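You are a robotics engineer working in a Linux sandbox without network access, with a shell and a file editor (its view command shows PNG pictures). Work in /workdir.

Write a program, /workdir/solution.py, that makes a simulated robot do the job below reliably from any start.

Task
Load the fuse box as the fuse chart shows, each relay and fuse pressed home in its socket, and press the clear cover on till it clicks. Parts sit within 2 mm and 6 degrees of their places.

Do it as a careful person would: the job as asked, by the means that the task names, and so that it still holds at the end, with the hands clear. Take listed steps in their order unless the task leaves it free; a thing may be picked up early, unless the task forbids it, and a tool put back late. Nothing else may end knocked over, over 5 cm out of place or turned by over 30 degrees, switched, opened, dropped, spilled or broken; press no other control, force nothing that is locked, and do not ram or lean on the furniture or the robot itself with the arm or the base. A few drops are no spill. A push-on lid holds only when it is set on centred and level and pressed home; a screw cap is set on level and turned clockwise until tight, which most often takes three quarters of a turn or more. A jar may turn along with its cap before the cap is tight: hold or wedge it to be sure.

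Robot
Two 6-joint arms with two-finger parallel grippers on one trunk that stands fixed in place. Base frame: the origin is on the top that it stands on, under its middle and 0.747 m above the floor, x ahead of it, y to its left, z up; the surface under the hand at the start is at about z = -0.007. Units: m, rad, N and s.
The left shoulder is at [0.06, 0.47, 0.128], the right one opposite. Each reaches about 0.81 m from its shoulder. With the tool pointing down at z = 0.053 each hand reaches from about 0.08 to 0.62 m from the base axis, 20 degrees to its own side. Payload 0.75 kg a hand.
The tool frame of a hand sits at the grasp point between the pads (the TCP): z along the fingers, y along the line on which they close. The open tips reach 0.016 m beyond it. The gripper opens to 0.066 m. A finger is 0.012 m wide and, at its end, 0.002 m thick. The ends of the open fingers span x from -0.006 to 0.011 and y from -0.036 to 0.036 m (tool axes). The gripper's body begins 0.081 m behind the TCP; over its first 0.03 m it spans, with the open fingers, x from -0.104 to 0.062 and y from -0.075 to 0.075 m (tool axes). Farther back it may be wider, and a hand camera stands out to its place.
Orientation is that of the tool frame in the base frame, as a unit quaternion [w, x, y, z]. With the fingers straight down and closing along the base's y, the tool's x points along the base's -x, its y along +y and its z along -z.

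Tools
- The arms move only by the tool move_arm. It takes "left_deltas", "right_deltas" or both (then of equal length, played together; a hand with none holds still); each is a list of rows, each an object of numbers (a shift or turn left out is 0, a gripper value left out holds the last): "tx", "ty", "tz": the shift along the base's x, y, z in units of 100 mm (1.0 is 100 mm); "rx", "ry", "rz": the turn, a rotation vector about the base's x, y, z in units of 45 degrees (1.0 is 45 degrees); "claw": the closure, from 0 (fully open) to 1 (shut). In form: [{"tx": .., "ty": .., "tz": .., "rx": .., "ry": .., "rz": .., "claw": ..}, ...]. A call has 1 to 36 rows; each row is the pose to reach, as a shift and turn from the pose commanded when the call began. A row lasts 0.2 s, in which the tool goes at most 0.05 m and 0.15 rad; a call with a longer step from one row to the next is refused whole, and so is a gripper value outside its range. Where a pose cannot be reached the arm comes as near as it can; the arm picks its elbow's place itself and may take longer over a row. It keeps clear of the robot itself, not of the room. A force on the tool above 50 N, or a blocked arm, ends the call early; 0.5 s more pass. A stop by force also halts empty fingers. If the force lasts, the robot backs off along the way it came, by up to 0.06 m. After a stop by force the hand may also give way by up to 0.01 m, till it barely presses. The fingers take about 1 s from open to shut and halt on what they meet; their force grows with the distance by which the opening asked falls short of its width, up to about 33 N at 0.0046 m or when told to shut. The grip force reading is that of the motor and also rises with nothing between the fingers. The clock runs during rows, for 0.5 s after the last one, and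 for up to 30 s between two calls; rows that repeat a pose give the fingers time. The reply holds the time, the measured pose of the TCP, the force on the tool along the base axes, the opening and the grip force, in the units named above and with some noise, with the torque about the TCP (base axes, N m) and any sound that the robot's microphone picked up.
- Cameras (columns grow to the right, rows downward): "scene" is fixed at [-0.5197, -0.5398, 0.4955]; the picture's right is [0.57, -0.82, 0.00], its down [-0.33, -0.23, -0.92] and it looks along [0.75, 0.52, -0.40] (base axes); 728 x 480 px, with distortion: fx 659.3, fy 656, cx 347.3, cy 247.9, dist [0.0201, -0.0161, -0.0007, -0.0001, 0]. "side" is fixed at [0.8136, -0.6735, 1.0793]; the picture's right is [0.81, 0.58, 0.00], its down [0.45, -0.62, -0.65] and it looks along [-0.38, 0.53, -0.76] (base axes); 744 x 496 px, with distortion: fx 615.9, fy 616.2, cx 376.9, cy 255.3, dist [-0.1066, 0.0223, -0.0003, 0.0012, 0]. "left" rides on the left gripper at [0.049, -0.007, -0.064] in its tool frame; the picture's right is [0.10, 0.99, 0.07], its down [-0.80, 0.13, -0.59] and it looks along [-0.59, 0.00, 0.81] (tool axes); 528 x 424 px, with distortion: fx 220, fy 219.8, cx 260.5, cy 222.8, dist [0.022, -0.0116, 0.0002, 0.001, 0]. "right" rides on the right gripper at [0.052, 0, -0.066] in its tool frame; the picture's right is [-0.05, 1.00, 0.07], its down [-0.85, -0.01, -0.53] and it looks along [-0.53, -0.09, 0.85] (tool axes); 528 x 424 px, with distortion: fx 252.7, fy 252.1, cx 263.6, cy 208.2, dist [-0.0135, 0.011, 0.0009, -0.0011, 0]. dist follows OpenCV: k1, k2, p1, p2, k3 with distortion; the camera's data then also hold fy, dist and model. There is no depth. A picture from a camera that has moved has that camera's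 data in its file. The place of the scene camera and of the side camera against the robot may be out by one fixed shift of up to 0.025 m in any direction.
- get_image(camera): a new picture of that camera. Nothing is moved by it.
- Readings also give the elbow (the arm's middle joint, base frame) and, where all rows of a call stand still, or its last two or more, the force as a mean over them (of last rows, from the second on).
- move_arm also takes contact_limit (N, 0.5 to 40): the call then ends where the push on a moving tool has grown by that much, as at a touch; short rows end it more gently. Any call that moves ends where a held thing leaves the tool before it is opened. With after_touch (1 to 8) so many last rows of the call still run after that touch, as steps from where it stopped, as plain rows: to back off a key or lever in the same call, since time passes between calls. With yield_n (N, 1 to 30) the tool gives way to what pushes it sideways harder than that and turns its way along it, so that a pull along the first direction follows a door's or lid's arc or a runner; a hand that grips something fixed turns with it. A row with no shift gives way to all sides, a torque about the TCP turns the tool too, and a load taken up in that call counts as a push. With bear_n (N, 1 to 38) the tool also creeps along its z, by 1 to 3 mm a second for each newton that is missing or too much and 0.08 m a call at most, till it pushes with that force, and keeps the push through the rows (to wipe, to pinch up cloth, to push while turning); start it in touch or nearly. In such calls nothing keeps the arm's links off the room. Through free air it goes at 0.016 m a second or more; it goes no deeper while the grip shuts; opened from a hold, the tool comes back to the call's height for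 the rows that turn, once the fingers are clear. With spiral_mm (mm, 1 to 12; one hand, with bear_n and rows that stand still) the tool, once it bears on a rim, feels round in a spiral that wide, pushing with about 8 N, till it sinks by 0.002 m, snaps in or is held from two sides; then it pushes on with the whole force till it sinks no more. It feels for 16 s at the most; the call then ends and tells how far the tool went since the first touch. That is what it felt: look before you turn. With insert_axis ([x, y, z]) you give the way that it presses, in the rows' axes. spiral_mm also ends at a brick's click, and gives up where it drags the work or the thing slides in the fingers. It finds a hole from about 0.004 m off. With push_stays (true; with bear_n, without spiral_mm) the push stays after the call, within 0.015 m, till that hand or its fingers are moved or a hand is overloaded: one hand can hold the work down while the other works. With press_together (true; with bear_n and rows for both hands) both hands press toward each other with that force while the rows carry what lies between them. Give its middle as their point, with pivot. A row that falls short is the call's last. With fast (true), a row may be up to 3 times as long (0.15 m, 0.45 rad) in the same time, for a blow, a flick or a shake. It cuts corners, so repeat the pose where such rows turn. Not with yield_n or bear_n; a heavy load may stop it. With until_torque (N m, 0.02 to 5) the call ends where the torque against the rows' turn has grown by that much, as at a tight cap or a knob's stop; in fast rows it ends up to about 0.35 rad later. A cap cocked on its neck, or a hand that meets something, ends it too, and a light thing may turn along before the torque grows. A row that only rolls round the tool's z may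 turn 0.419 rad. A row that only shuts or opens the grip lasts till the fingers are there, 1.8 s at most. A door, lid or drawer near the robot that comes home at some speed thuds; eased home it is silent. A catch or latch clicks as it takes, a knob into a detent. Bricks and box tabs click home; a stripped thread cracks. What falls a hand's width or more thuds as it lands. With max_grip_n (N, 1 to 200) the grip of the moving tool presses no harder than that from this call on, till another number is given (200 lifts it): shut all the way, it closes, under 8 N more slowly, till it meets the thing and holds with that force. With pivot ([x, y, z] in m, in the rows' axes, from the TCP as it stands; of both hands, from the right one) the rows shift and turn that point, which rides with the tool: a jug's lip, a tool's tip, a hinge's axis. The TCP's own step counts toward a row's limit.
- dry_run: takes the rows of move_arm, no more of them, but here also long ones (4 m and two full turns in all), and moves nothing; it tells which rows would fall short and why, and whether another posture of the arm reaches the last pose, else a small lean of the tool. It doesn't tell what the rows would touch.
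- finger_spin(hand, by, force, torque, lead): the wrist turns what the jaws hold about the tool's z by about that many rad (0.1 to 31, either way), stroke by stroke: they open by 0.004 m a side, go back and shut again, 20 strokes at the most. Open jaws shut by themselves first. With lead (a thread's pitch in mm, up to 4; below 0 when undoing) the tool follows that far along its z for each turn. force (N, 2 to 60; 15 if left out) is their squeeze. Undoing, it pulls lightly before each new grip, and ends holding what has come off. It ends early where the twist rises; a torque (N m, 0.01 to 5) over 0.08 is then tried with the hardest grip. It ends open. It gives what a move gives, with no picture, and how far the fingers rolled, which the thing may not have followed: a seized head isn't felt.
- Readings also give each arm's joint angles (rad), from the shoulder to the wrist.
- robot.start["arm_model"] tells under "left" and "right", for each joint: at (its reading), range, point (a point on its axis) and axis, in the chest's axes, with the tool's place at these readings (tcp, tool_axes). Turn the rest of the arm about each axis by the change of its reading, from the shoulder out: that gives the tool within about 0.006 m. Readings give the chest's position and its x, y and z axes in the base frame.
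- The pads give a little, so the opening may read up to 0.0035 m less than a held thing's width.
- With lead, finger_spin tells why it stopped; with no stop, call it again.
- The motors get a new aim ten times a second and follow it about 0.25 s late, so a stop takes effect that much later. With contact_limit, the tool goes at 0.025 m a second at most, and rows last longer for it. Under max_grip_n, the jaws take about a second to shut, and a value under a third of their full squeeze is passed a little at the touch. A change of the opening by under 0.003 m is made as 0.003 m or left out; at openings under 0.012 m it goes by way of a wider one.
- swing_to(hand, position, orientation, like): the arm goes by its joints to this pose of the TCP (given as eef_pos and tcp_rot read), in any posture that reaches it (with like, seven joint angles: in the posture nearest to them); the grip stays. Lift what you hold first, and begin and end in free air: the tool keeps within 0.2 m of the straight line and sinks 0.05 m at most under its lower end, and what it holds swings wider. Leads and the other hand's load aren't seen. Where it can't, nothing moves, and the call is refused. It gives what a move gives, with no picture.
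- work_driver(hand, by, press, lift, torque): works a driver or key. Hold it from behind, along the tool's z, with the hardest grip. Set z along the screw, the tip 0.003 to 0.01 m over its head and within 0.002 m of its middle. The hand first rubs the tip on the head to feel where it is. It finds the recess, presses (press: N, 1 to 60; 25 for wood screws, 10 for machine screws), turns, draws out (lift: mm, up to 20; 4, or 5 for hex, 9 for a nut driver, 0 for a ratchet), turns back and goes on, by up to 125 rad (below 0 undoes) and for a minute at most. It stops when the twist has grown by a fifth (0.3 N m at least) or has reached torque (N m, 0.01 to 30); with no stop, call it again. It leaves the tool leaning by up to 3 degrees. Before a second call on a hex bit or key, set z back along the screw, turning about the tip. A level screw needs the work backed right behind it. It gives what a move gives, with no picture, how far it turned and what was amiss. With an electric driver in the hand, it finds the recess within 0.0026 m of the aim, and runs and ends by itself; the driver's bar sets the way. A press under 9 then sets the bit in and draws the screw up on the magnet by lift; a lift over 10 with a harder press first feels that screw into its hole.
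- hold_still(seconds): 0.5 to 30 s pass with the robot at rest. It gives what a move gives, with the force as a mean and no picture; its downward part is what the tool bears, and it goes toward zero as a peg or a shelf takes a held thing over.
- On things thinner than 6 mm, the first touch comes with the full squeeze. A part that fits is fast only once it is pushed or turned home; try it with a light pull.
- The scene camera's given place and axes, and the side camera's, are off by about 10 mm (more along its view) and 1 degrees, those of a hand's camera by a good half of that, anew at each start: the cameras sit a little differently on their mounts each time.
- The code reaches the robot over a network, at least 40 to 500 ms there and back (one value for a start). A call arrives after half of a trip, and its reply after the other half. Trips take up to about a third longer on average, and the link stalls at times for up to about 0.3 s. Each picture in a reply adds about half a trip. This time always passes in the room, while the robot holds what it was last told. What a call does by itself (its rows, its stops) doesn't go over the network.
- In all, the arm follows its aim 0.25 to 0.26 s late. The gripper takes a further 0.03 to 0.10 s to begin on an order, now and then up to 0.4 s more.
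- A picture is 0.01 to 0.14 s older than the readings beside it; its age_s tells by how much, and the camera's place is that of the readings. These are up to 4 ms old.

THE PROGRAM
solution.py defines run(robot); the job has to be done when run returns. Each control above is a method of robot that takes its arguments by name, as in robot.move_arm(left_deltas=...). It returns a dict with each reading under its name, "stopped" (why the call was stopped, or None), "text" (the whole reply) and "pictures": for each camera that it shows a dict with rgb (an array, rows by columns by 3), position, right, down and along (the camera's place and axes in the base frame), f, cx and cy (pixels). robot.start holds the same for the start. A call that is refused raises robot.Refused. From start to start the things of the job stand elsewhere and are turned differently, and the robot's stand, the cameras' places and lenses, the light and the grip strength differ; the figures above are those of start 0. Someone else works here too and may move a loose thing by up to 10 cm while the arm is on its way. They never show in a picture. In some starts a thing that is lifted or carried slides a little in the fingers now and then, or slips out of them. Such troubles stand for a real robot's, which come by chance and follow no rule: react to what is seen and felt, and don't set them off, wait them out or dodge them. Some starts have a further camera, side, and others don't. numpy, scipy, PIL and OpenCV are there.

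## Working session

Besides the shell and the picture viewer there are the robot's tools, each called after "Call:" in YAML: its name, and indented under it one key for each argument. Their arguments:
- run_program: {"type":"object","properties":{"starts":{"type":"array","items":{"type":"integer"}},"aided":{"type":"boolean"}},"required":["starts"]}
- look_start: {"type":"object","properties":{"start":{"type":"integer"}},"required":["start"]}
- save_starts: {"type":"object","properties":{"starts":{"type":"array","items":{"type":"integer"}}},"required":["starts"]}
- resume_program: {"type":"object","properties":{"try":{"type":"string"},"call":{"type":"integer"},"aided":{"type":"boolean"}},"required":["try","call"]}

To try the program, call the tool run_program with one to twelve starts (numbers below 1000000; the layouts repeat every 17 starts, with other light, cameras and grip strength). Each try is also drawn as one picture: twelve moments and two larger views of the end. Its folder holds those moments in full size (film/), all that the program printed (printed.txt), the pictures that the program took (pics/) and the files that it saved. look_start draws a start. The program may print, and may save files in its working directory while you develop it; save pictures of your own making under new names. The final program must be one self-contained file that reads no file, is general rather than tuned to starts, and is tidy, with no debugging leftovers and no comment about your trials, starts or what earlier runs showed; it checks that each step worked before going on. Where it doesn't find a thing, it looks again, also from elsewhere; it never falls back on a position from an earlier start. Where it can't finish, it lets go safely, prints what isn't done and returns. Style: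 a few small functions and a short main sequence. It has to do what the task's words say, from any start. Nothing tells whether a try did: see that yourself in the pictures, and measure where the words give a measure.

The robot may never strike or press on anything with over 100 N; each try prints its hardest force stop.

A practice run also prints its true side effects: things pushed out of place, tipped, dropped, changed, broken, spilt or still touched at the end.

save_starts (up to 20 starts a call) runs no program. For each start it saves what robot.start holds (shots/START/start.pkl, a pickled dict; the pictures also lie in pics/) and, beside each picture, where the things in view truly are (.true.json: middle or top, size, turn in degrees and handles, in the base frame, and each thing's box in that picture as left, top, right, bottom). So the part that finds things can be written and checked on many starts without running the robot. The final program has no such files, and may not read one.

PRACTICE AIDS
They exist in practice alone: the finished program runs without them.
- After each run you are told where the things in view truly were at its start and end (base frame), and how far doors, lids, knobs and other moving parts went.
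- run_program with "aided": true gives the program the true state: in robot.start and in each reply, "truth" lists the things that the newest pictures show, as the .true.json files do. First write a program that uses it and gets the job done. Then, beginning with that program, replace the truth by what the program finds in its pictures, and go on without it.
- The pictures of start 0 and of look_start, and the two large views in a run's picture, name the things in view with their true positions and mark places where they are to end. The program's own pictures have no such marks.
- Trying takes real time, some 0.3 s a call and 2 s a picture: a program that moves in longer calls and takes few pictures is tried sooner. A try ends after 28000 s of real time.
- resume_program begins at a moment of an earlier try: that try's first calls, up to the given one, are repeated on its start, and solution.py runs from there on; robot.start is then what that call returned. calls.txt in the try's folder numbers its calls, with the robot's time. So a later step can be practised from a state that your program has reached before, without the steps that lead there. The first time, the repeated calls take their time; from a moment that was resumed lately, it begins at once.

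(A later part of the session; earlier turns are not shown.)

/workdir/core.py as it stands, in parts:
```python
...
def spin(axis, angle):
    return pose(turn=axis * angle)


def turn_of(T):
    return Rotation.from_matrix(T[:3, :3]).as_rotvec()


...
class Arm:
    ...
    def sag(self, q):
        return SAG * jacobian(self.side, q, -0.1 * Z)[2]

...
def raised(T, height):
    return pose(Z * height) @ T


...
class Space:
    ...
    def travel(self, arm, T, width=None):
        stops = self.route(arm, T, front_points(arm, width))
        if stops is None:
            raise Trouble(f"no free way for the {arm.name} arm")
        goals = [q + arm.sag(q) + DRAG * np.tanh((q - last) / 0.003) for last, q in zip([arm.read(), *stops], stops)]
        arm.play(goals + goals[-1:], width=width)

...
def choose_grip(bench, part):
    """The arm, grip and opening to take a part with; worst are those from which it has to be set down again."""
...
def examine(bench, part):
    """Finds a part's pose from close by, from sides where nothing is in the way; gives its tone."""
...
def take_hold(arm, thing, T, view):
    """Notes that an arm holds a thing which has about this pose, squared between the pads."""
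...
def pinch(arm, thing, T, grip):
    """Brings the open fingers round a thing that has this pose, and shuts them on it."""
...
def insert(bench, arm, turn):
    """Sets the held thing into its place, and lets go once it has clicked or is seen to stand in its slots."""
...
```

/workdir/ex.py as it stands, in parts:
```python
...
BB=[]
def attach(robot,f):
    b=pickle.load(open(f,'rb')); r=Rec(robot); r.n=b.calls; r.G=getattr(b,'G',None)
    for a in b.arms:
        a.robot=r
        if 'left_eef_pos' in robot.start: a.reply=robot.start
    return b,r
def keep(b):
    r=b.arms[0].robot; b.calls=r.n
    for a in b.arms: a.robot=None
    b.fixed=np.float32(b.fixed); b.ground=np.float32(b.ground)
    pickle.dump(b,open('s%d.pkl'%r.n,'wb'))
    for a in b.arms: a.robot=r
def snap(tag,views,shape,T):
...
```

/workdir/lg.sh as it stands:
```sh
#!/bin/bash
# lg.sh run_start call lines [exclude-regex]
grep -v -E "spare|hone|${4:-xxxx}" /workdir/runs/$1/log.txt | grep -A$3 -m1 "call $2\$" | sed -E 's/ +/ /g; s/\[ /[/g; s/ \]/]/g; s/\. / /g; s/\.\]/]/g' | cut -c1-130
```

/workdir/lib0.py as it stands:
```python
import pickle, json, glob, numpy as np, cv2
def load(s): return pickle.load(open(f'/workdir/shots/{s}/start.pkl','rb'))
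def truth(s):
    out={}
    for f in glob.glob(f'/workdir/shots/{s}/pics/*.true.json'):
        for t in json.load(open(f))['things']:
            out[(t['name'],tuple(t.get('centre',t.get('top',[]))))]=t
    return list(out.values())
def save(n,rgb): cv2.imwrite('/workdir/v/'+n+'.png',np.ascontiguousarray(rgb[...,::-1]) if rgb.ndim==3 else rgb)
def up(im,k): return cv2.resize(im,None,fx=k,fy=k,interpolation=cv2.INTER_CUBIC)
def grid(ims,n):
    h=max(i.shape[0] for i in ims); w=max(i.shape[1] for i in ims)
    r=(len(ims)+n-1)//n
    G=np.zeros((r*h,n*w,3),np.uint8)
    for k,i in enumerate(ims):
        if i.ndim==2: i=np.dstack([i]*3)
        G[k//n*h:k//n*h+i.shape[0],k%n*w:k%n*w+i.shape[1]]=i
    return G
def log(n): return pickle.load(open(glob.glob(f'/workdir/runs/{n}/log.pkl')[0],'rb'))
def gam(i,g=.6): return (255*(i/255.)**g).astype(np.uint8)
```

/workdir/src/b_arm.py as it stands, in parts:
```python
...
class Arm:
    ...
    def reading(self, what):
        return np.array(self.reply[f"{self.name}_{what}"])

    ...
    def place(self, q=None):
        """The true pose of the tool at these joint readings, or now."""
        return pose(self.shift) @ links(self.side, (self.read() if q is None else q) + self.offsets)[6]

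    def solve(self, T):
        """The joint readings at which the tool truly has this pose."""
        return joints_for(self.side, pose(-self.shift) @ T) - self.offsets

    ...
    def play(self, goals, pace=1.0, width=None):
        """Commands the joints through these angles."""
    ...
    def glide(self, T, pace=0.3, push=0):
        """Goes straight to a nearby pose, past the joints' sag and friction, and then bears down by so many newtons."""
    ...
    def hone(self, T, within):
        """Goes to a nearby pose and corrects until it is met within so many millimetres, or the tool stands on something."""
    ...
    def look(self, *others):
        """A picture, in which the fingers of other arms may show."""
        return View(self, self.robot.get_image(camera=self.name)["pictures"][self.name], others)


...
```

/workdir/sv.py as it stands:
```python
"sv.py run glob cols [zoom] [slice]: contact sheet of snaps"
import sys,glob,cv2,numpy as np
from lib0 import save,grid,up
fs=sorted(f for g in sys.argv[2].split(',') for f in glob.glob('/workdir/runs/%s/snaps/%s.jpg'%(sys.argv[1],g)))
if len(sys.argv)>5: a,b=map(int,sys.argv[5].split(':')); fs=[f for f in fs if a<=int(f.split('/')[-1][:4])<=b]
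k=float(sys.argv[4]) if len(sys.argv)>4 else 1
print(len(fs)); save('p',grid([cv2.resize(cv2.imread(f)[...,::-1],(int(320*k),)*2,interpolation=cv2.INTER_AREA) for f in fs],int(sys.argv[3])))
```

View /workdir/v/p.png

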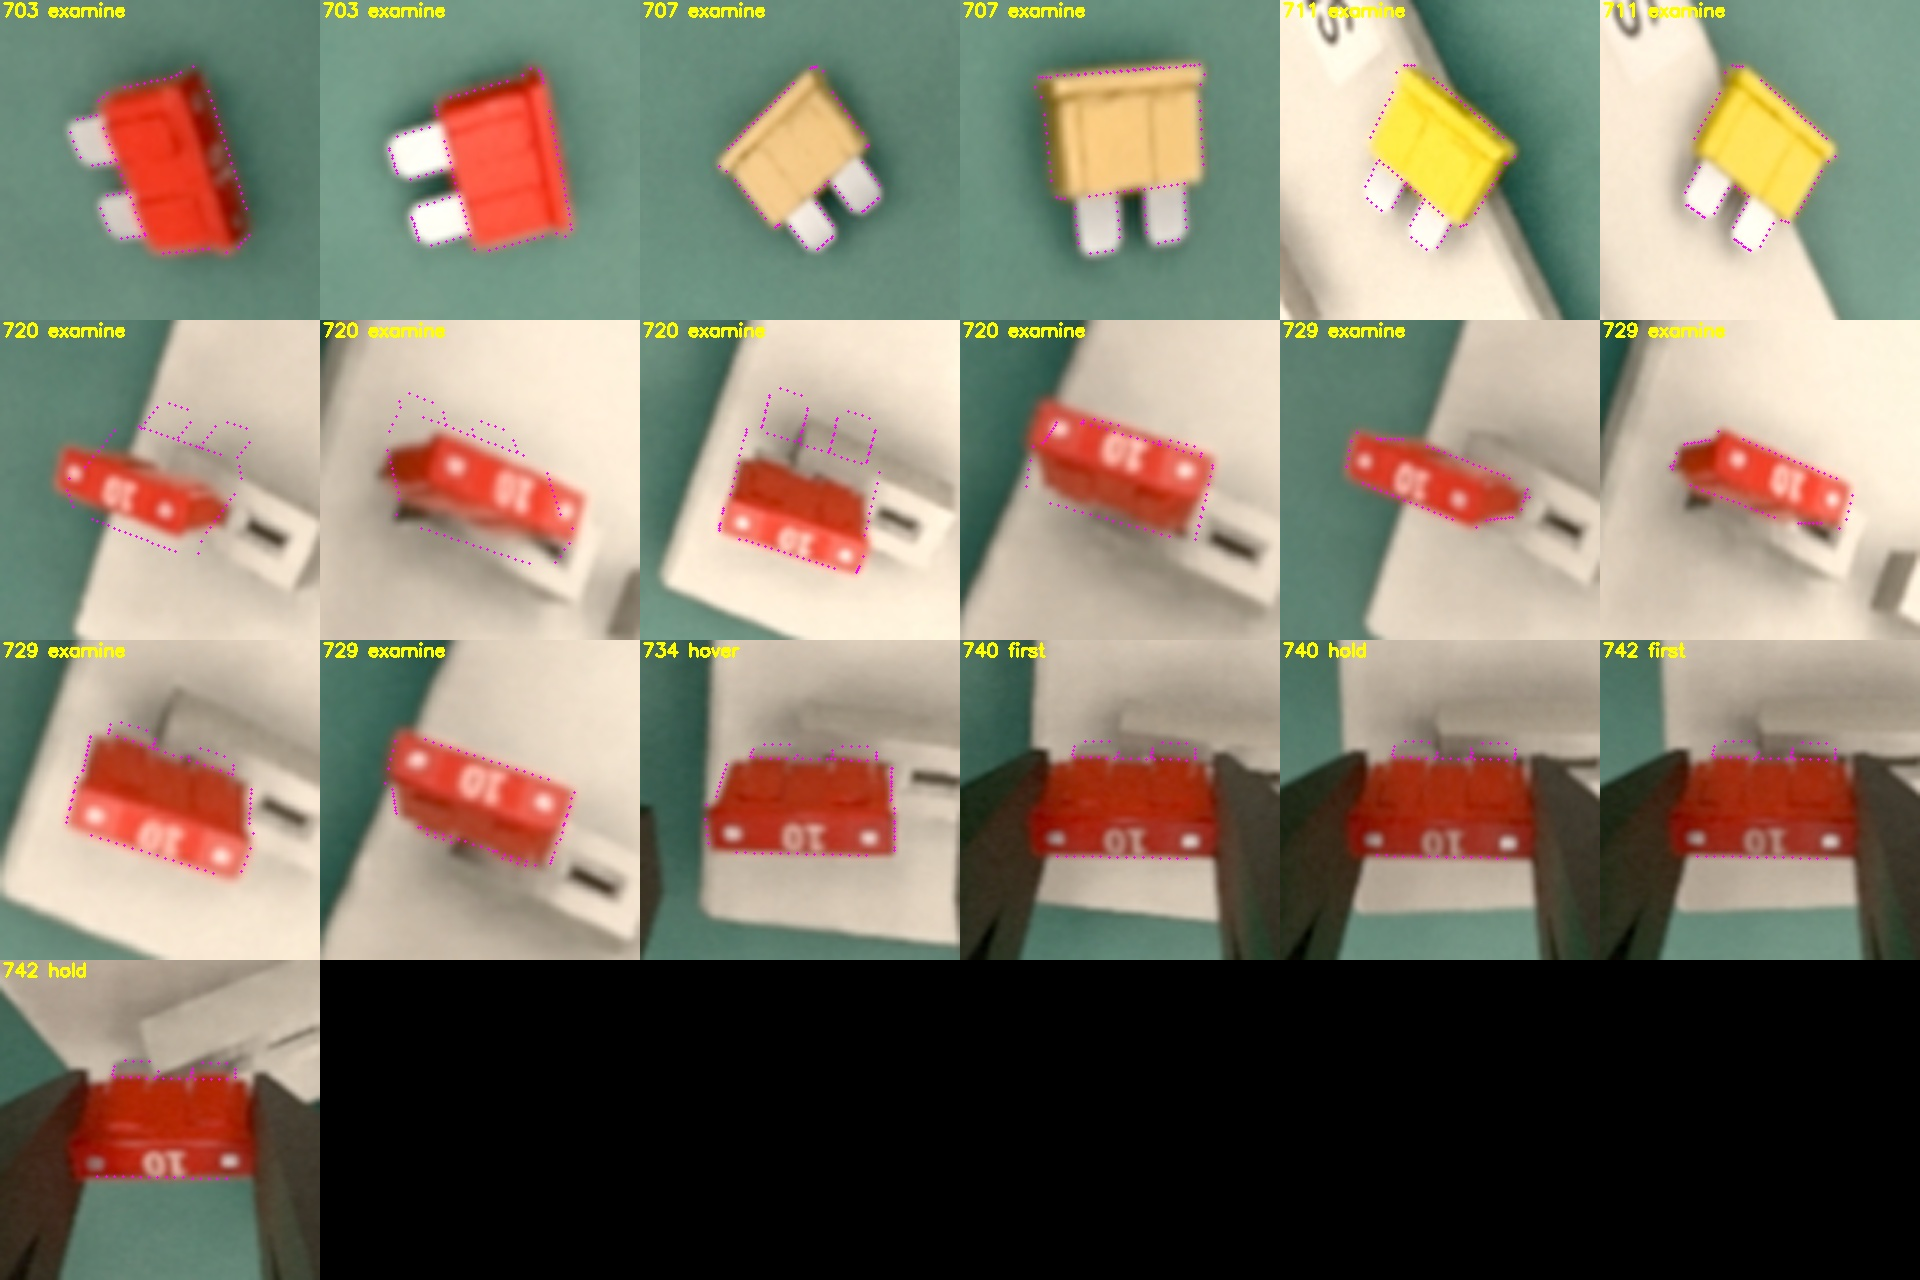

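```bash
cd /workdir && cat tp.py; cat dev.py; cat rec.py; ls runs | tr '\n' ' '; ls /tmp/*.pkl 2>/dev/null | tr '\n' ' '; ls runs/023_start9 | tr '\n' ' '
```

```text
"planner test on saved benches"
from dev import *
import glob
class Kin:
    class Refused(Exception): pass
    def dry_run(s,**k): return {'text':''}
def setq(a,q,w=None):
    T=links(a.side,q)[6]; a.reply=dict(a.reply); a.told=q
    a.reply[a.name+'_eef_pos']=T[:3,3]; a.reply[a.name+'_tcp_rot']=np.roll(Rotation.from_matrix(T[:3,:3]).as_quat(),1)
    if w is not None: a.reply[a.name+'_gripper_width']=w
def parked(b):
    for a in b.arms: a.robot=Kin(); a.load=None; setq(a,a.solve(pose((0.27,0.47*a.side,0.2))@DOWN),OPEN)
def fresh(st):
    f=glob.glob('/tmp/b%d.pkl'%st) or sorted(glob.glob('runs/*_start%d/s[0-9][0-9].pkl'%st)); o=pickle.load(open(f[-1],'rb'))
    b=Bench(o.arms,o.box.T,o.scale); b.fixed,b.ground,b.bare=o.fixed,o.ground,o.bare; b.cover.T=b.cover.rest=o.cover.T
    for p,q in zip(b.parts,o.parts): p.T=q.T
    return b
def carry_test(b,arm,p,g,turn=None):
    T=p.T@g.T; sp=b.space(p); arm.held=inv(g.T); arm.load=p; p.T=None; setq(arm,arm.solve(T),g.width); setq(arm,arm.solve(sp.above(arm,T,front_points(arm))))
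    if turn is None: turn=seat_for(b,sp,arm,p,arm.held,0)
    if turn is None: return None
    S=raised(b.box.T@p.socket@turn,p.blade)@g.T; front=np.vstack([front_points(arm),finger_points(0)]); A=sp.above(arm,S,front_points(arm))
    ok=sp.route(arm,A,front) is not None
    return ('!' if (inv(b.box.T)@S)[1,2]>0 else '^')+'%.0f'%np.degrees(np.arccos(-S[2,2]))+('' if ok else ' NOWAY(%.0f %.0f)'%(sp.clearance(arm,arm.read(),front)*1e3,sp.clearance(arm,arm.solve(A),front)*1e3))
core.log=lambda *a: None
if __name__=='__main__':
  for st in map(int,sys.argv[1:]):
    b=fresh(st); t0=time.time(); res=[]
    for p in b.parts:
        s=''
        if p.T is None: s='none'
        else:
          try:
            for k in range(4):
                parked(b); arm,g,op=choose_grip(b,p); T=p.T@g.T; sn=snugness(b.space(p),T,g.width)[0]
                s+=arm.name[0]+('' if g.T[2,0]>0 else 'A')+('%d'%g.axis if g.axis else '')+('(%.0f,%.0f)'%(g.cost,sn) if g.cost+sn>1.5 else '')
                r=carry_test(b,arm,p,g)
                W=Ways(b,p); c,g2=next(W.by_other_hand(arm,arm.held,arm.width()-MM),(np.inf,None)); c1=W.straight(arm,g); M=None
                if c<c1:
                    P=choose_meeting(b,arm,g2)
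                    if P is None: s+='?'
                    else: M=P,g2; s+='%d'%np.degrees(np.arccos(-g2.T[2,2]*.9999))
                if r and not M: s+=r; break
                m=M
                if m:
                    P,g2=m; o=b.other(arm); sp=b.space(); s+='H'+'*'*int(P[2,2]<.9)
                    if sp.route(arm,P@g.T,front_points(arm)) is None: s+=' NOWAY1'
                    setq(arm,arm.solve(P@g.T))
                    if sp.beside(arm).route(o,P@g2.T@pose(-Z*.072),finger_points(OPEN)) is None: s+=' NOWAY2'
                    setq(o,o.solve(P@g2.T),g2.width); arm.load=None; setq(arm,arm.solve(P@g.T@pose(-Z*.07)))
                    if sp.beside(o).route(arm,pose((0.27,0.47*arm.side,0.2))@DOWN,front_points(arm)) is None: s+=' NOWAY3'
                    break
                T=choose_rest(b,arm); P=T@arm.held; s+='>'
                for _ in range(3): P=nudged(P,np.r_[0,0,0,np.cross(P[:3,1]*np.sign(P[2,1]),Z)])
                P[2,3]=b.table+p.size[1]/2; p.T=P
          except Trouble as e: s+=str(e)
        p.seated=True; p.T=b.box.T@p.socket; res.append(s)
    try: parked(b); arm,g,turn=choose_cover_grip(b); res.append('cover '+arm.name[0]+carry_test(b,arm,b.cover,g,turn))
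    except Trouble as e: res.append(str(e))
    print(st,round(time.time()-t0),' '.join(res))
"offline helpers"
import sys; sys.path.insert(0,'/workdir')
from core import *
import core, lib0, pickle, time
from lib0 import save, up, grid, truth
np.set_printoptions(precision=4,suppress=True,linewidth=170)
class Fake:
    def __init__(s,start): s.start=start
def arms_of(start):
    r=Fake(start); return {h:Arm(r,h) for h in ('left','right')}
from rec import records
def replay(run):
    "arms, views, truth of a recorded run"
    V=[]; tr={}
    for name,kw,r in records(run):
        if name=='start': A=arms_of(r); st=r
        if not isinstance(r,dict): continue
        if name=='get_image':
            if kw['camera'] in A: V.append(View(A[kw['camera']],r['pictures'][kw['camera']]))
        elif 'left_eef_pos' in r:
            for a in A.values(): a.reply=r
    return A,V
NAMES=[k+' '+c for k,c,_ in SOCKETS]
def true_parts(st,B):
    tr=truth(st%17); b=[t for t in tr if t['name']=='fuse box'][0]
    G=B@inv(pose(b['centre'][:2]+[b['foot_top_z'][0]],Z*np.radians(b['yaw'])))
    return [(t['name'].split()[0],carry(G,np.array(t['centre'])),t['yaw'],t['tilt']) for t in tr if t is not b]
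PAL=np.array([(0,0,0),(255,0,255),(70,120,90),(20,70,50),(40,40,40),(170,180,210),(255,245,220),(255,0,0),(255,130,0),(255,255,0),(0,255,0),(0,80,255)],np.uint8)
def crop(v,shape,T,n=100,k=3,lab=False):
    u=v.pixels(carry(T,shape.centre*.5)); src=PAL[labels_of(v)] if lab else lib0.gam(v.rgb,.8)
    im=up(cv2.getRectSubPix(src,(n,n),tuple(np.clip(u,0,np.array(v.size)-1))),k)
    for p in v.pixels(shape.outline(v,T)[0]): cv2.circle(im,tuple(np.int32(((p-u+n/2)*k-.5).round())),1 if k>3.5 else 0,(255,0,255),-1)
    return im
def mosaic(V,P,cos=.6):
    I=[]
    for v in V:
        c=sample(v.rgb,v.pixels(P))*v.arm.gain; c[(labels_at(v,P)==0)|(unit(v.T[:3,3]-P)[...,2]<cos)]=np.nan; I.append(c)
    I=np.sort(np.array(I),0); n=np.isfinite(I).sum(0)
    return np.clip(np.nan_to_num(np.take_along_axis(I,(n//2)[None],0)[0]),0,255).astype(np.uint8)
def plane(T,hx,hy,z,res):
    x,y=np.meshgrid(np.arange(-hx,hx,res),np.arange(hy,-hy,-res)); return carry(T,np.dstack([x,y,0*x+z]))
def ticks(im,step):
    im=im.copy(); h,w=im.shape[:2]
    for x in np.arange(w/2%step,w,step):
        for y in np.arange(h/2%step,h,step): im[int(y),int(x)]=(255,0,0)
    cv2.circle(im,(w//2,h//2),3,(255,0,0)); return im
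def told_of(run,upto=10**9):
    "commanded joint angles at the end of a recorded run"
    for n,(name,kw,r) in enumerate(records(run)):
        if n>upto: break
        if name=='start': A=arms_of(r); T={h:links(a.side,a.told)[6] for h,a in A.items()}
        if name=='move_arm':
            for h in A:
                if h+'_deltas' in kw:
                    d=kw[h+'_deltas'][-1]; T[h]=nudged(T[h],np.r_[[d[k]/10 for k in('tx','ty','tz')],[d[k]*np.pi/4 for k in ('rx','ry','rz')]])
    return {h:joints_for(A[h].side,T[h]) for h in A}
def views_of(run,b):
    "views of a recorded run with the calibrated arms of a bench"
    A={a.name:a for a in b.arms}; V=[]
    for n,(name,kw,r) in enumerate(records(run)):
        if not isinstance(r,dict): continue
        if name=='get_image' and kw['camera'] in A: V.append(View(A[kw['camera']],r['pictures'][kw['camera']])); V[-1].n=n
        elif 'left_eef_pos' in r:
            for a in A.values(): a.reply=r
    return V
def overlay(v,pts,u,n=(160,120),k=5,g=.7):
    n=np.array(n); im=up(cv2.getRectSubPix(lib0.gam(v.rgb,g),tuple(n.tolist()),tuple(np.clip(u,0,np.array(v.size)-1).tolist())),k)
    for P,c in zip(pts,((255,0,255),(255,255,0),(0,255,255))):
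        for p in v.pixels(P): cv2.circle(im,tuple(np.int32(np.clip((p-u+n/2)*k-.5,-1e4,1e4).round()).tolist()),1,c,-1)
    return im
import pickle, time, numpy as np, cv2
class Rec:
    "records every call and reply"
    def __init__(s,robot): s._r=robot; s.start=robot.start; s.Refused=robot.Refused; s.f=open('rec.pkl','wb'); s.n=0; s._w('start',{},robot.start); s.last=robot.start; s.time=robot.start.get('time'); s.truth=robot.start.get('truth'); s.G=None
    def _w(s,name,kw,r):
        if isinstance(r,dict): r={**r,'pictures':{c:{**p,'rgb':cv2.imencode('.png',p['rgb'])[1]} for c,p in r.get('pictures',{}).items()}}
        pickle.dump((name,kw,r),s.f); s.f.flush()
    def __getattr__(s,name):
        def f(**kw):
            s.n+=1
            try: r=getattr(s._r,name)(**kw)
            except s.Refused as e: s._w(name,kw,str(e)); raise
            s._w(name,kw,r); s.last=r; s.time=r.get('time',s.time); s.truth=r.get('truth',s.truth); return r
        return f
def records(run):
    import glob
    f=open((glob.glob(f'/workdir/runs/{run}/rec.pkl') or sorted(glob.glob(f'/workdir/runs/{run}*/rec.pkl')))[0],'rb')
    while True:
        try: name,kw,r=pickle.load(f)
        except Exception: return
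        if isinstance(r,dict):
            for p in r['pictures'].values(): p['rgb']=cv2.imdecode(p['rgb'],1)
        yield name,kw,r
002_start0 003_start0 003_start1 003_start7 004_start7 005_start0 005_start1 006_start0 007_start0 007_start1 008_start1 008_start11 008_start12 008_start13 008_start15 008_start2 008_start4 008_start5 008_start6 008_start7 008_start8 008_start9 009_start8 010_start8 011_start8 012_start8 013_start8 014_start8 015_start11 015_start2 015_start8 016_start11 016_start2 016_start8 017_start10 017_start3 018_start3 019_start0 019_start10 019_start12 019_start14 019_start16 019_start7 020_start0 020_start1 021_start0 021_start9 022_start7 022_start9 023_start12 023_start9 /tmp/b1.pkl /tmp/b11.pkl /tmp/b12.pkl /tmp/b15.pkl /tmp/b2.pkl /tmp/b5.pkl /tmp/b6.pkl /tmp/b7.pkl /tmp/b8.pkl /tmp/b9.pkl /tmp/c7.pkl /tmp/c8.pkl /tmp/jl_019_start0.pkl /tmp/jl_019_start10.pkl /tmp/jl_019_start12.pkl /tmp/jl_019_start14.pkl /tmp/jl_019_start16.pkl /tmp/jl_019_start7.pkl /tmp/jl_020_start1.pkl /tmp/jl_021_start9.pkl /tmp/s1.pkl /tmp/s11.pkl /tmp/s12.pkl /tmp/s15.pkl /tmp/s2.pkl /tmp/s5.pkl /tmp/s6.pkl /tmp/s7.pkl /tmp/s8.pkl /tmp/s9.pkl calls.txt core_used.py data.pkl film film.png log.txt pics printed.txt rec.pkl s125.pkl s176.pkl s228.pkl s292.pkl s349.pkl s462.pkl s537.pkl s586.pkl s650.pkl s698.pkl s800.pkl s801.pkl s82.pkl snaps solution.py 
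```

```bash
cd /workdir && export OMP_NUM_THREADS=1 && cat > a.py <<'E'
from dev import *
import json,glob
for st in range(20):
    tr={}
    for f in glob.glob(f'shots/{st}/pics/*.true.json')+glob.glob(f'shots/{st}/*.true.json'):
        d=json.load(open(f)); L=d if isinstance(d,list) else d.get('things',d)
        for t in L: tr[(t['name'],tuple(np.round(t['centre'],3)))]=t
    L=list(tr.values()); b=[t for t in L if t['name']=='fuse box'][0]; z0=b['foot_top_z'][0]
    print(st,len(L),[(t['name'][:7],t['tilt'],round((t['foot_top_z'][0]-z0)*1e3)) for t in L if t is not b and (abs(t['tilt']-90)>3 or t['foot_top_z'][0]-z0>.013)])
E
python a.py
```

```text
0 16 []
1 16 [('power r', 98, 0), ('large b', 104, 0)]
2 16 []
3 16 [('power r', 99, 0)]
4 16 []
5 16 [('micro r', 0, 12)]
6 16 []
7 16 [('power r', 116, 0), ('large b', 55, 6)]
8 16 [('small b', 68, -3)]
9 16 [('power r', 99, 0)]
10 16 []
11 16 []
12 16 [('large b', 53, 7), ('large b', 6, 9)]
13 16 [('large b', 59, 7)]
14 16 [('power r', 101, 0)]
15 16 [('large b', 102, 0), ('large b', 48, 6)]
16 16 []
17 16 []
18 16 [('power r', 99, 0), ('large b', 104, 0)]
19 16 []
```

View /workdir/runs/023_start9/film.png

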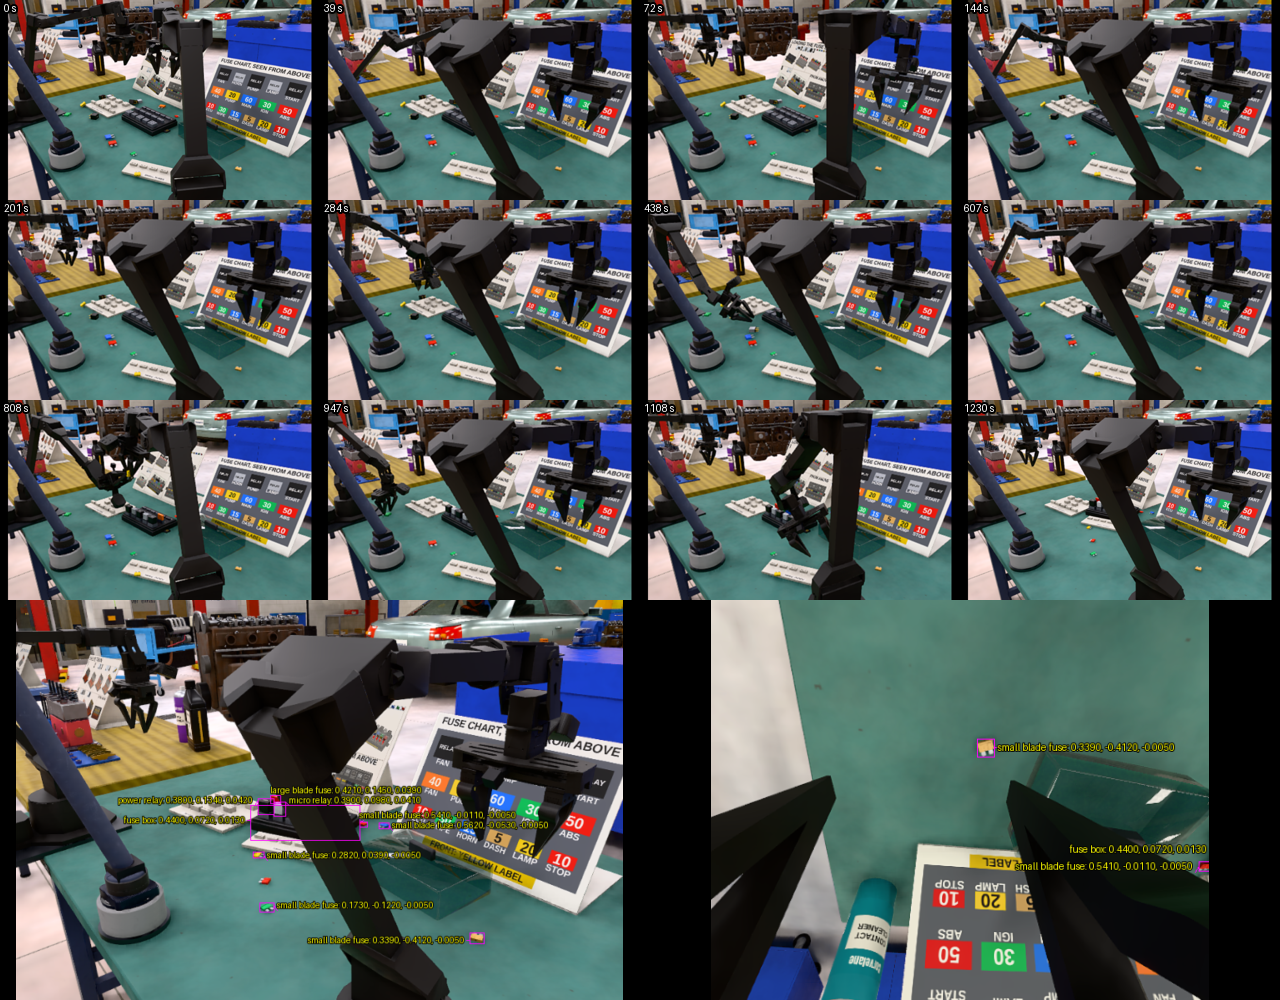

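```bash
cd /workdir && tail -5 runs/023_start9/printed.txt; sed -n 80,84p runs/023_start9/calls.txt | cut -c1-150; cat > solution.py <<'E'
from ex import *
def run(robot):
    b,r=attach(robot,'/workdir/runs/023_start9/s82.pkl'); BB.append(b)
    for p in b.parts: print(p.name,None if p.T is None else (p.T[:3,3].round(3),p.T[2,:3].round(2)))
    p=max((p for p in b.parts if p.kind=='small' and p.T is not None),key=lambda p:p.T[2,3]); p.compared=False
    for _ in range(3):
        examine(b,p)
        if p.T[2,2]>.95: break
    arm,grip,opening=choose_grip(b,p)
    space,T=b.space(p),p.T@grip.T
    b.space().travel(arm,raised(T,.05),opening); arm.hone(raised(T,.015),(1,1,3)); pinch(arm,p,p.T,grip)
    take_hold(arm,p,p.T,arm.look()); keep(b); S=arm.place()
    for k in range(8):
        arm.glide(raised(S,.0025*(k+1)),.2); v=arm.look(); snap('lift',[v],p,arm.place()@arm.held); print(k,((arm.place()-S)[:3,3]*1e3).round(1),np.degrees(turn_of(arm.place()@inv(S))).round(1),arm.reading('contact_force'))
E
```

```text
calibration rms 0.12 24
roll [ 0.1  0.7 -0.2] 3.1
roll [ 0.4  0.5 -0.4] -2.2
time 1229.7 not home: [10, 11, 12, 13, 14, 15, 16]
80 95.4 s get_image
81 97.4 s move_arm
82 97.5 s get_image
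83 133.3 s move_arm
84 136.3 s move_arm
```

Call:
resume_program:
  try: "023_start9"
  call: 82
  aided: true

```text
start 9: the program crashed; ended at 98 s after 0 calls; force stops 0; side effects: none; picture: runs/024_start9/film.png
truly, at the start (base frame, m): fuse box middle [0.368, 0.018, 0.013], turned 87.0 degrees; power relay middle [0.232, 0.227, 0.003], turned 30.0 degrees; micro relay middle [0.483, 0.222, 0.0], turned 69.0 degrees; power relay middle [0.388, 0.396, 0.006], turned 176.0 degrees; micro relay middle [0.416, 0.368, 0.009], turned -94.0 degrees; power relay middle [0.449, 0.219, 0.008], turned -157.0 degrees; large blade fuse middle [0.519, 0.094, -0.003], turned 107.0 degrees; large blade fuse middle [0.271, 0.395, 0.003], turned -16.0 degrees; large blade fuse middle [0.183, 0.031, -0.003], turned -112.0 degrees; large blade fuse middle [0.165, 0.35, -0.003], turned 26.0 degrees; large blade fuse middle [0.161, -0.021, -0.003], turned 158.0 degrees; small blade fuse middle [0.492, -0.03, -0.005], turned -118.0 degrees; small blade fuse middle [0.173, -0.122, -0.005], turned 175.0 degrees; small blade fuse middle [0.562, -0.053, -0.005], turned 94.0 degrees; small blade fuse middle [0.339, -0.412, -0.005], turned -71.0 degrees; small blade fuse middle [0.107, -0.221, 0.004], turned -42.0 degrees
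truly, at the end (base frame, m): fuse box middle [0.368, 0.018, 0.013], turned 87.0 degrees; power relay middle [0.232, 0.227, 0.003], turned 30.0 degrees; micro relay middle [0.483, 0.222, 0.0], turned 69.0 degrees; power relay middle [0.388, 0.396, 0.006], turned 176.0 degrees; micro relay middle [0.416, 0.368, 0.009], turned -94.0 degrees; power relay middle [0.449, 0.219, 0.008], turned -157.0 degrees; large blade fuse middle [0.519, 0.094, -0.003], turned 107.0 degrees; large blade fuse middle [0.271, 0.395, 0.003], turned -16.0 degrees; large blade fuse middle [0.183, 0.031, -0.003], turned -112.0 degrees; large blade fuse middle [0.165, 0.35, -0.003], turned 26.0 degrees; large blade fuse middle [0.161, -0.021, -0.003], turned 158.0 degrees; small blade fuse middle [0.492, -0.03, -0.005], turned -118.0 degrees; small blade fuse middle [0.173, -0.122, -0.005], turned 175.0 degrees; small blade fuse middle [0.562, -0.053, -0.005], turned 94.0 degrees; small blade fuse middle [0.339, -0.412, -0.005], turned -71.0 degrees; small blade fuse middle [0.107, -0.221, 0.004], turned -42.0 degrees
Traceback (most recent call last):
  File "solution.py", line 1, in <module>
    from ex import *
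ModuleNotFoundError: No module named 'ex'
```

```bash
cd /workdir && sed -i '1i import sys; sys.path.insert(0,"/workdir")' solution.py && head -3 runs/023_start9/solution.py
```

```text
import sys; sys.path.insert(0,'/workdir')
from ex import *
def run(robot):
```

Call:
resume_program:
  try: "023_start9"
  call: 82
  aided: true

```text
start 9: the program ran to its end; ended at 134 s after 34 calls; force stops 0; side effects: fb small15 is still touched; picture: runs/025_start9/film.png
truly, at the start (base frame, m): fuse box middle [0.368, 0.018, 0.013], turned 87.0 degrees; power relay middle [0.232, 0.227, 0.003], turned 30.0 degrees; micro relay middle [0.483, 0.222, 0.0], turned 69.0 degrees; power relay middle [0.388, 0.396, 0.006], turned 176.0 degrees; micro relay middle [0.416, 0.368, 0.009], turned -94.0 degrees; power relay middle [0.449, 0.219, 0.008], turned -157.0 degrees; large blade fuse middle [0.519, 0.094, -0.003], turned 107.0 degrees; large blade fuse middle [0.271, 0.395, 0.003], turned -16.0 degrees; large blade fuse middle [0.183, 0.031, -0.003], turned -112.0 degrees; large blade fuse middle [0.165, 0.35, -0.003], turned 26.0 degrees; large blade fuse middle [0.161, -0.021, -0.003], turned 158.0 degrees; small blade fuse middle [0.492, -0.03, -0.005], turned -118.0 degrees; small blade fuse middle [0.173, -0.122, -0.005], turned 175.0 degrees; small blade fuse middle [0.562, -0.053, -0.005], turned 94.0 degrees; small blade fuse middle [0.339, -0.412, -0.005], turned -71.0 degrees; small blade fuse middle [0.107, -0.221, 0.004], turned -42.0 degrees
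truly, at the end (base frame, m): fuse box middle [0.368, 0.018, 0.013], turned 87.0 degrees; power relay middle [0.232, 0.227, 0.003], turned 30.0 degrees; micro relay middle [0.483, 0.222, 0.0], turned 69.0 degrees; power relay middle [0.388, 0.396, 0.006], turned 176.0 degrees; micro relay middle [0.416, 0.368, 0.009], turned -94.0 degrees; power relay middle [0.449, 0.219, 0.008], turned -157.0 degrees; large blade fuse middle [0.519, 0.094, -0.003], turned 107.0 degrees; large blade fuse middle [0.271, 0.395, 0.003], turned -16.0 degrees; large blade fuse middle [0.183, 0.031, -0.003], turned -112.0 degrees; large blade fuse middle [0.165, 0.35, -0.003], turned 26.0 degrees; large blade fuse middle [0.161, -0.021, -0.003], turned 158.0 degrees; small blade fuse middle [0.492, -0.03, -0.005], turned -118.0 degrees; small blade fuse middle [0.173, -0.122, -0.005], turned 175.0 degrees; small blade fuse middle [0.562, -0.053, -0.005], turned 94.0 degrees; small blade fuse middle [0.339, -0.412, -0.005], turned -71.0 degrees; small blade fuse middle [0.108, -0.222, 0.01], turned -41.0 degrees
black power relay (array([0.45 , 0.213, 0.009]), array([ 0.42,  0.91, -0.01]))
grey micro relay (array([0.421, 0.368, 0.01 ]), array([0., 1., 0.]))
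black power relay (array([0.384, 0.389, 0.007]), array([-0.,  1.,  0.]))
grey micro relay (array([0.474, 0.226, 0.   ]), array([-0.,  1., -0.]))
black power relay (array([0.225, 0.234, 0.003]), array([-0.,  1.,  0.]))
orange large fuse (array([ 0.512,  0.094, -0.003]), array([0., 1., 0.]))
yellow large fuse (array([0.27 , 0.4  , 0.004]), array([ 0.49,  0.87, -0.01]))
blue large fuse (array([ 0.184,  0.03 , -0.003]), array([-0.,  1.,  0.]))
green large fuse (array([ 0.161,  0.355, -0.003]), array([ 0.,  1., -0.]))
red large fuse (array([ 0.157, -0.024, -0.003]), array([ 0.,  1., -0.]))
red small fuse (array([ 0.492, -0.03 , -0.005]), array([-0.,  1., -0.]))
green small fuse (array([ 0.17 , -0.125, -0.004]), array([-0.03,  0.97,  0.24]))
blue small fuse (array([ 0.556, -0.053, -0.005]), array([0.16, 0.98, 0.14]))
tan small fuse (array([ 0.339, -0.41 , -0.006]), array([ 0.,  1., -0.]))
yellow small fuse (array([ 0.106, -0.218,  0.005]), array([ 0.,  1., -0.]))
red small fuse (array([ 0.192, -0.338,  0.01 ]), array([-0.  ,  0.01,  1.  ]))
0 [-0.6  0.6  2.8] [ 0.1 -0.2 -0. ] [ 0.9  0.2 -4.9]
1 [-0.2  0.7  5.9] [ 0.2 -0.1 -0. ] [ 0.6  0.8 -5.3]
2 [-0.1  0.5  7.9] [ 0.1 -0.1 -0.1] [-0.3  0.8 -4.5]
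3 [-0.1  0.1 10.8] [0.1 0.  0.1] [-1.   0.5 -5.7]
4 [ 0.2  0.2 12.8] [ 0.  -0.1  0.2] [-1.3  1.3 -6.4]
5 [-0.1 -0.5 15.6] [ 0.  -0.1  0.2] [-0.5  0.6 -5.1]
6 [ 0.3  0.4 18.3] [ 0.5  0.2 -0.4] [-1.4  0.4 -5.5]
7 [ 0.8  0.4 21.2] [ 0.2 -0.1 -0. ] [-0.4 -0.2 -5.2]
```

```bash
cd /workdir && export OMP_NUM_THREADS=1 && ls runs/025_start9 runs/025_start9/film | tr '\n' ' '; python sv.py 025_start9 "*lift*" 4 1
```

```text
runs/025_start9: calls.txt data.pkl film film.png log.txt pics printed.txt rec.pkl s100.pkl snaps solution.py  runs/025_start9/film: 00_97s.png 01_103s.png 02_103s.png 03_108s.png 04_108s.png 05_115s.png 06_115s.png 07_121s.png 08_121s.png 09_128s.png 10_128s.png 11_134s.png 8
```

View /workdir/v/p.png

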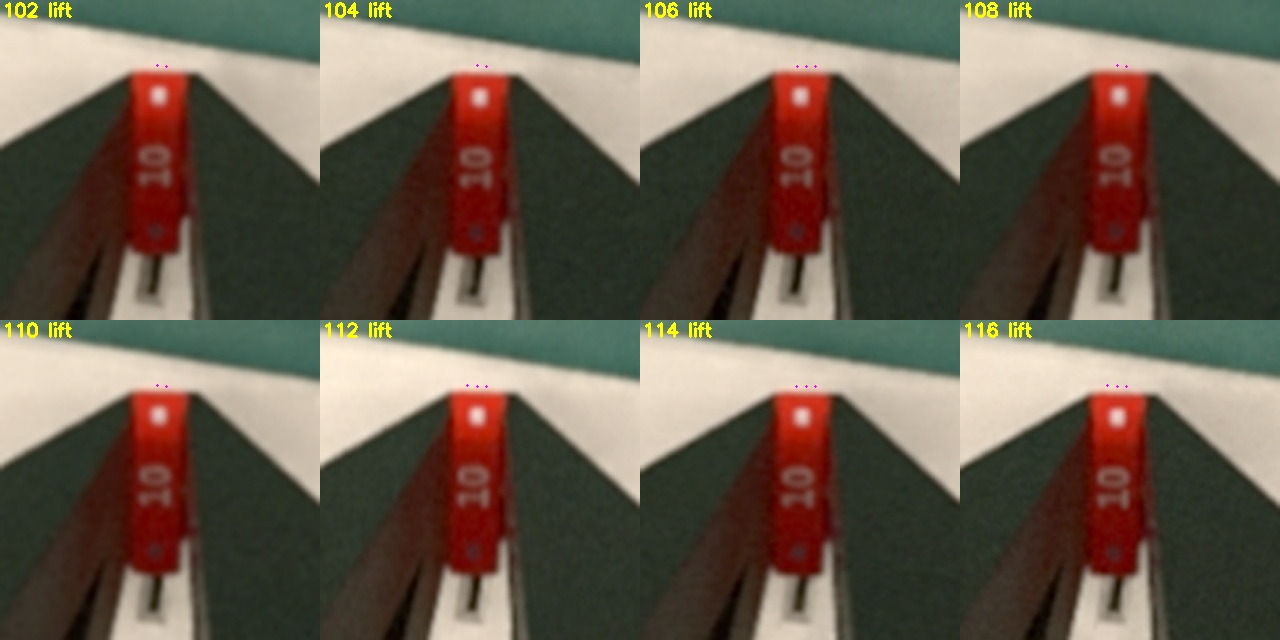

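```bash
cd /workdir && cat > solution.py <<'E'
import sys; sys.path.insert(0,'/workdir')
from ex import *
def run(robot):
    b,r=attach(robot,'/workdir/runs/025_start9/s100.pkl'); BB.append(b)
    arm=[a for a in b.arms if a.load][0]; p=arm.load; S=arm.place()
    arm.glide(raised(S,.012),.2)
    for ax,amp in ((X,.12),(Z,.12),(Y,.1),(X,.25),(Z,.25)):
        P=arm.place()@arm.held
        qs=[arm.solve(P@spin(ax,a*amp)@inv(arm.held)) for a in (1,-1)*5+(0,)]
        arm.play([q+arm.sag(q) for q in qs],.7)
        v=arm.look(); snap('lift',[v],p,arm.place()@arm.held); print(((arm.place()-S)[:3,3]*1e3).round(1),arm.reading('contact_force'),arm.heard)
E
```

```text
(no output)
```

Call:
resume_program:
  try: "025_start9"
  call: 100

```text
start 9: the program ran to its end; ended at 172 s after 13 calls; force stops 0; side effects: fb small15 is still touched; picture: runs/026_start9/film.png
truly, at the start (base frame, m): fuse box middle [0.368, 0.018, 0.013], turned 87.0 degrees; power relay middle [0.232, 0.227, 0.003], turned 30.0 degrees; micro relay middle [0.483, 0.222, 0.0], turned 69.0 degrees; power relay middle [0.388, 0.396, 0.006], turned 176.0 degrees; micro relay middle [0.416, 0.368, 0.009], turned -94.0 degrees; power relay middle [0.449, 0.219, 0.008], turned -157.0 degrees; large blade fuse middle [0.519, 0.094, -0.003], turned 107.0 degrees; large blade fuse middle [0.271, 0.395, 0.003], turned -16.0 degrees; large blade fuse middle [0.183, 0.031, -0.003], turned -112.0 degrees; large blade fuse middle [0.165, 0.35, -0.003], turned 26.0 degrees; large blade fuse middle [0.161, -0.021, -0.003], turned 158.0 degrees; small blade fuse middle [0.492, -0.03, -0.005], turned -118.0 degrees; small blade fuse middle [0.173, -0.122, -0.005], turned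 175.0 degrees; small blade fuse middle [0.562, -0.053, -0.005], turned 94.0 degrees; small blade fuse middle [0.339, -0.412, -0.005], turned -71.0 degrees; small blade fuse middle [0.107, -0.221, 0.004], turned -42.0 degrees
truly, at the end (base frame, m): fuse box middle [0.368, 0.018, 0.013], turned 87.0 degrees; power relay middle [0.232, 0.227, 0.003], turned 30.0 degrees; micro relay middle [0.483, 0.222, 0.0], turned 69.0 degrees; power relay middle [0.388, 0.396, 0.006], turned 176.0 degrees; micro relay middle [0.416, 0.368, 0.009], turned -94.0 degrees; power relay middle [0.449, 0.219, 0.008], turned -157.0 degrees; large blade fuse middle [0.519, 0.094, -0.003], turned 107.0 degrees; large blade fuse middle [0.271, 0.395, 0.003], turned -16.0 degrees; large blade fuse middle [0.183, 0.031, -0.003], turned -112.0 degrees; large blade fuse middle [0.165, 0.35, -0.003], turned 26.0 degrees; large blade fuse middle [0.161, -0.021, -0.003], turned 158.0 degrees; small blade fuse middle [0.492, -0.03, -0.005], turned -118.0 degrees; small blade fuse middle [0.173, -0.122, -0.005], turned 175.0 degrees; small blade fuse middle [0.562, -0.053, -0.005], turned 94.0 degrees; small blade fuse middle [0.339, -0.412, -0.005], turned -71.0 degrees; small blade fuse middle [0.099, -0.229, 0.004], turned -39.0 degrees
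[-1.1 -0.3 12.6] [-2.7 -4.5 -0.3] 
[-0.3  0.9 12.1] [ 1.5  5.3 -3.1] 
[-0.3 -1.2 11.3] [ 0.2 -4.3 -0.1] 
[-0.8 -2.1 11.9] [-2.1 -4.7 -0.8] 
[-0.3 -1.  11. ] [ 1.3  4.9 -2.8]
```

```bash
cd /workdir && export OMP_NUM_THREADS=1 && python sv.py 026_start9 "*lift*" 5 .8
```

```text
5
```

View /workdir/v/p.png

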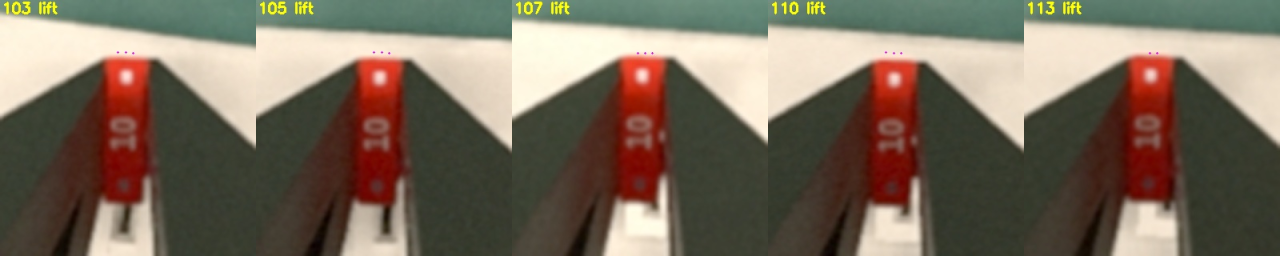

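```bash
cd /workdir && export OMP_NUM_THREADS=1; cat > a.py <<'E'
import sys,glob,cv2,numpy as np
from lib0 import save,grid,up
ims=[]
for run,calls in (('023_start9',[258]),('023_start12',[592,683,723])):
    fs=sorted(glob.glob(f'runs/{run}/snaps/*.jpg'))
    for c in calls:
        sel=[f for f in fs if c-22<=int(f.split('/')[-1][:4])<=c and ('both' in f or 'taken' in f or int(f.split('/')[-1][:4])==c)]
        ims+=[cv2.resize(cv2.imread(f)[...,::-1],(280,280),interpolation=cv2.INTER_AREA) for f in sel][-6:]
save('p',grid(ims,6))
E
python a.py; ./lg.sh 023_start12 816 60 dry | grep -E "hold|both|taken|over|push|rim|fuse|grip"
```

```text
tan small fuse 1268.3 call 816
 grip left axis 0 cost 3.14 -0.39 lean 9.99 B 11.0
 hover 0.83 1.04 [0.3 0.1 -0.2] [-1.4 2 -3.3]
 hold 0.85 0.0 | true [0 0 0] tilt 90/90
tan small fuse 1298.2 call 839
 grip left axis 0 cost 2.15 -0.36 lean 25.01 B 11.0
 hover 0.74 0.77 [-0.3 0.3 -0.3] [0.2 0.7 -1.6]
 hold 0.9 0.0 | true [0 0 0] tilt 89/89
 hold 0.68 0.25 | true [0 0 0] tilt 14/14
 both 0.53 [-0 -0.9 0.1] 0.8 [-0.9 0 0.1] | true [0 0 0] tilt 14/14
 taken 0.76 [-0.4 -0.2 -5.3]
 hold 0.54 4.75 SLID | true [-2 0 5] tilt 1/0
 hold 0.89 0.0 | true [-2 0 5] tilt 1/1
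 over [0.5 0.1 1.6] [-0 -0.5 -0.3] | box [0 0 -1]
 push 12 [3.3 0.9 4.9] [-3.3 -8.8 1.1]
 push 22 [1.2 -0.5 6.5] [0.1 -0.5 8.2]
 push 31 [3.7 -0.2 11.6] [1.1 3.4 20.3]
 push 31 [3.7 -0.2 11.6] [1.1 3.4 20.3] snap
yellow small fuse 1361.0 call 884
 grip left axis 0 cost 4.06 1.11 lean 10.0 B 11.0
 hover 0.91 0.95 [0.2 0 -0.1] [0.1 0.4 -0.6]
 hold 0.9 0.0 | true [-1 1 -1] tilt 89/89
 hold 0.69 0.25 | true [0 0 -1] tilt 14/14
 both 0.54 [0.1 -0.7 -1.4] 0.58 [-0 -0.1 0] | true [0 0 0] tilt 14/15
 taken 0.5 [0.1 1.5 1.2]
 hold 0.59 2.0 SLID | true [-1 1 6] tilt 1/0
 hold 0.72 0.0 | true [-1 1 6] tilt 1/0
 over [-0.8 -0.3 2.8] [0.1 0.3 0.1] | box [0 0 -1]
 push 12 [0.6 0.3 4.4] [0.5 -1.5 1.3]
 push 22 [0.3 0.2 7.6] [0.1 0.7 10.8]
 push 31 [-0.3 0.1 13.4] [0.3 1.6 21.8]
 push 31 [-0.3 0.1 13.4] [0.3 1.6 21.8] snap
red small fuse 1425.0 call 926
 grip right axis 0 cost 2.55 -0.39 lean 10.0 B 11.0
 hover 0.82 1.1 [0 -0.2 -0.3] [0.8 -0.6 -0.1]
 hold 0.91 0.0 | none
 hold 0.8 0.0 | none
```

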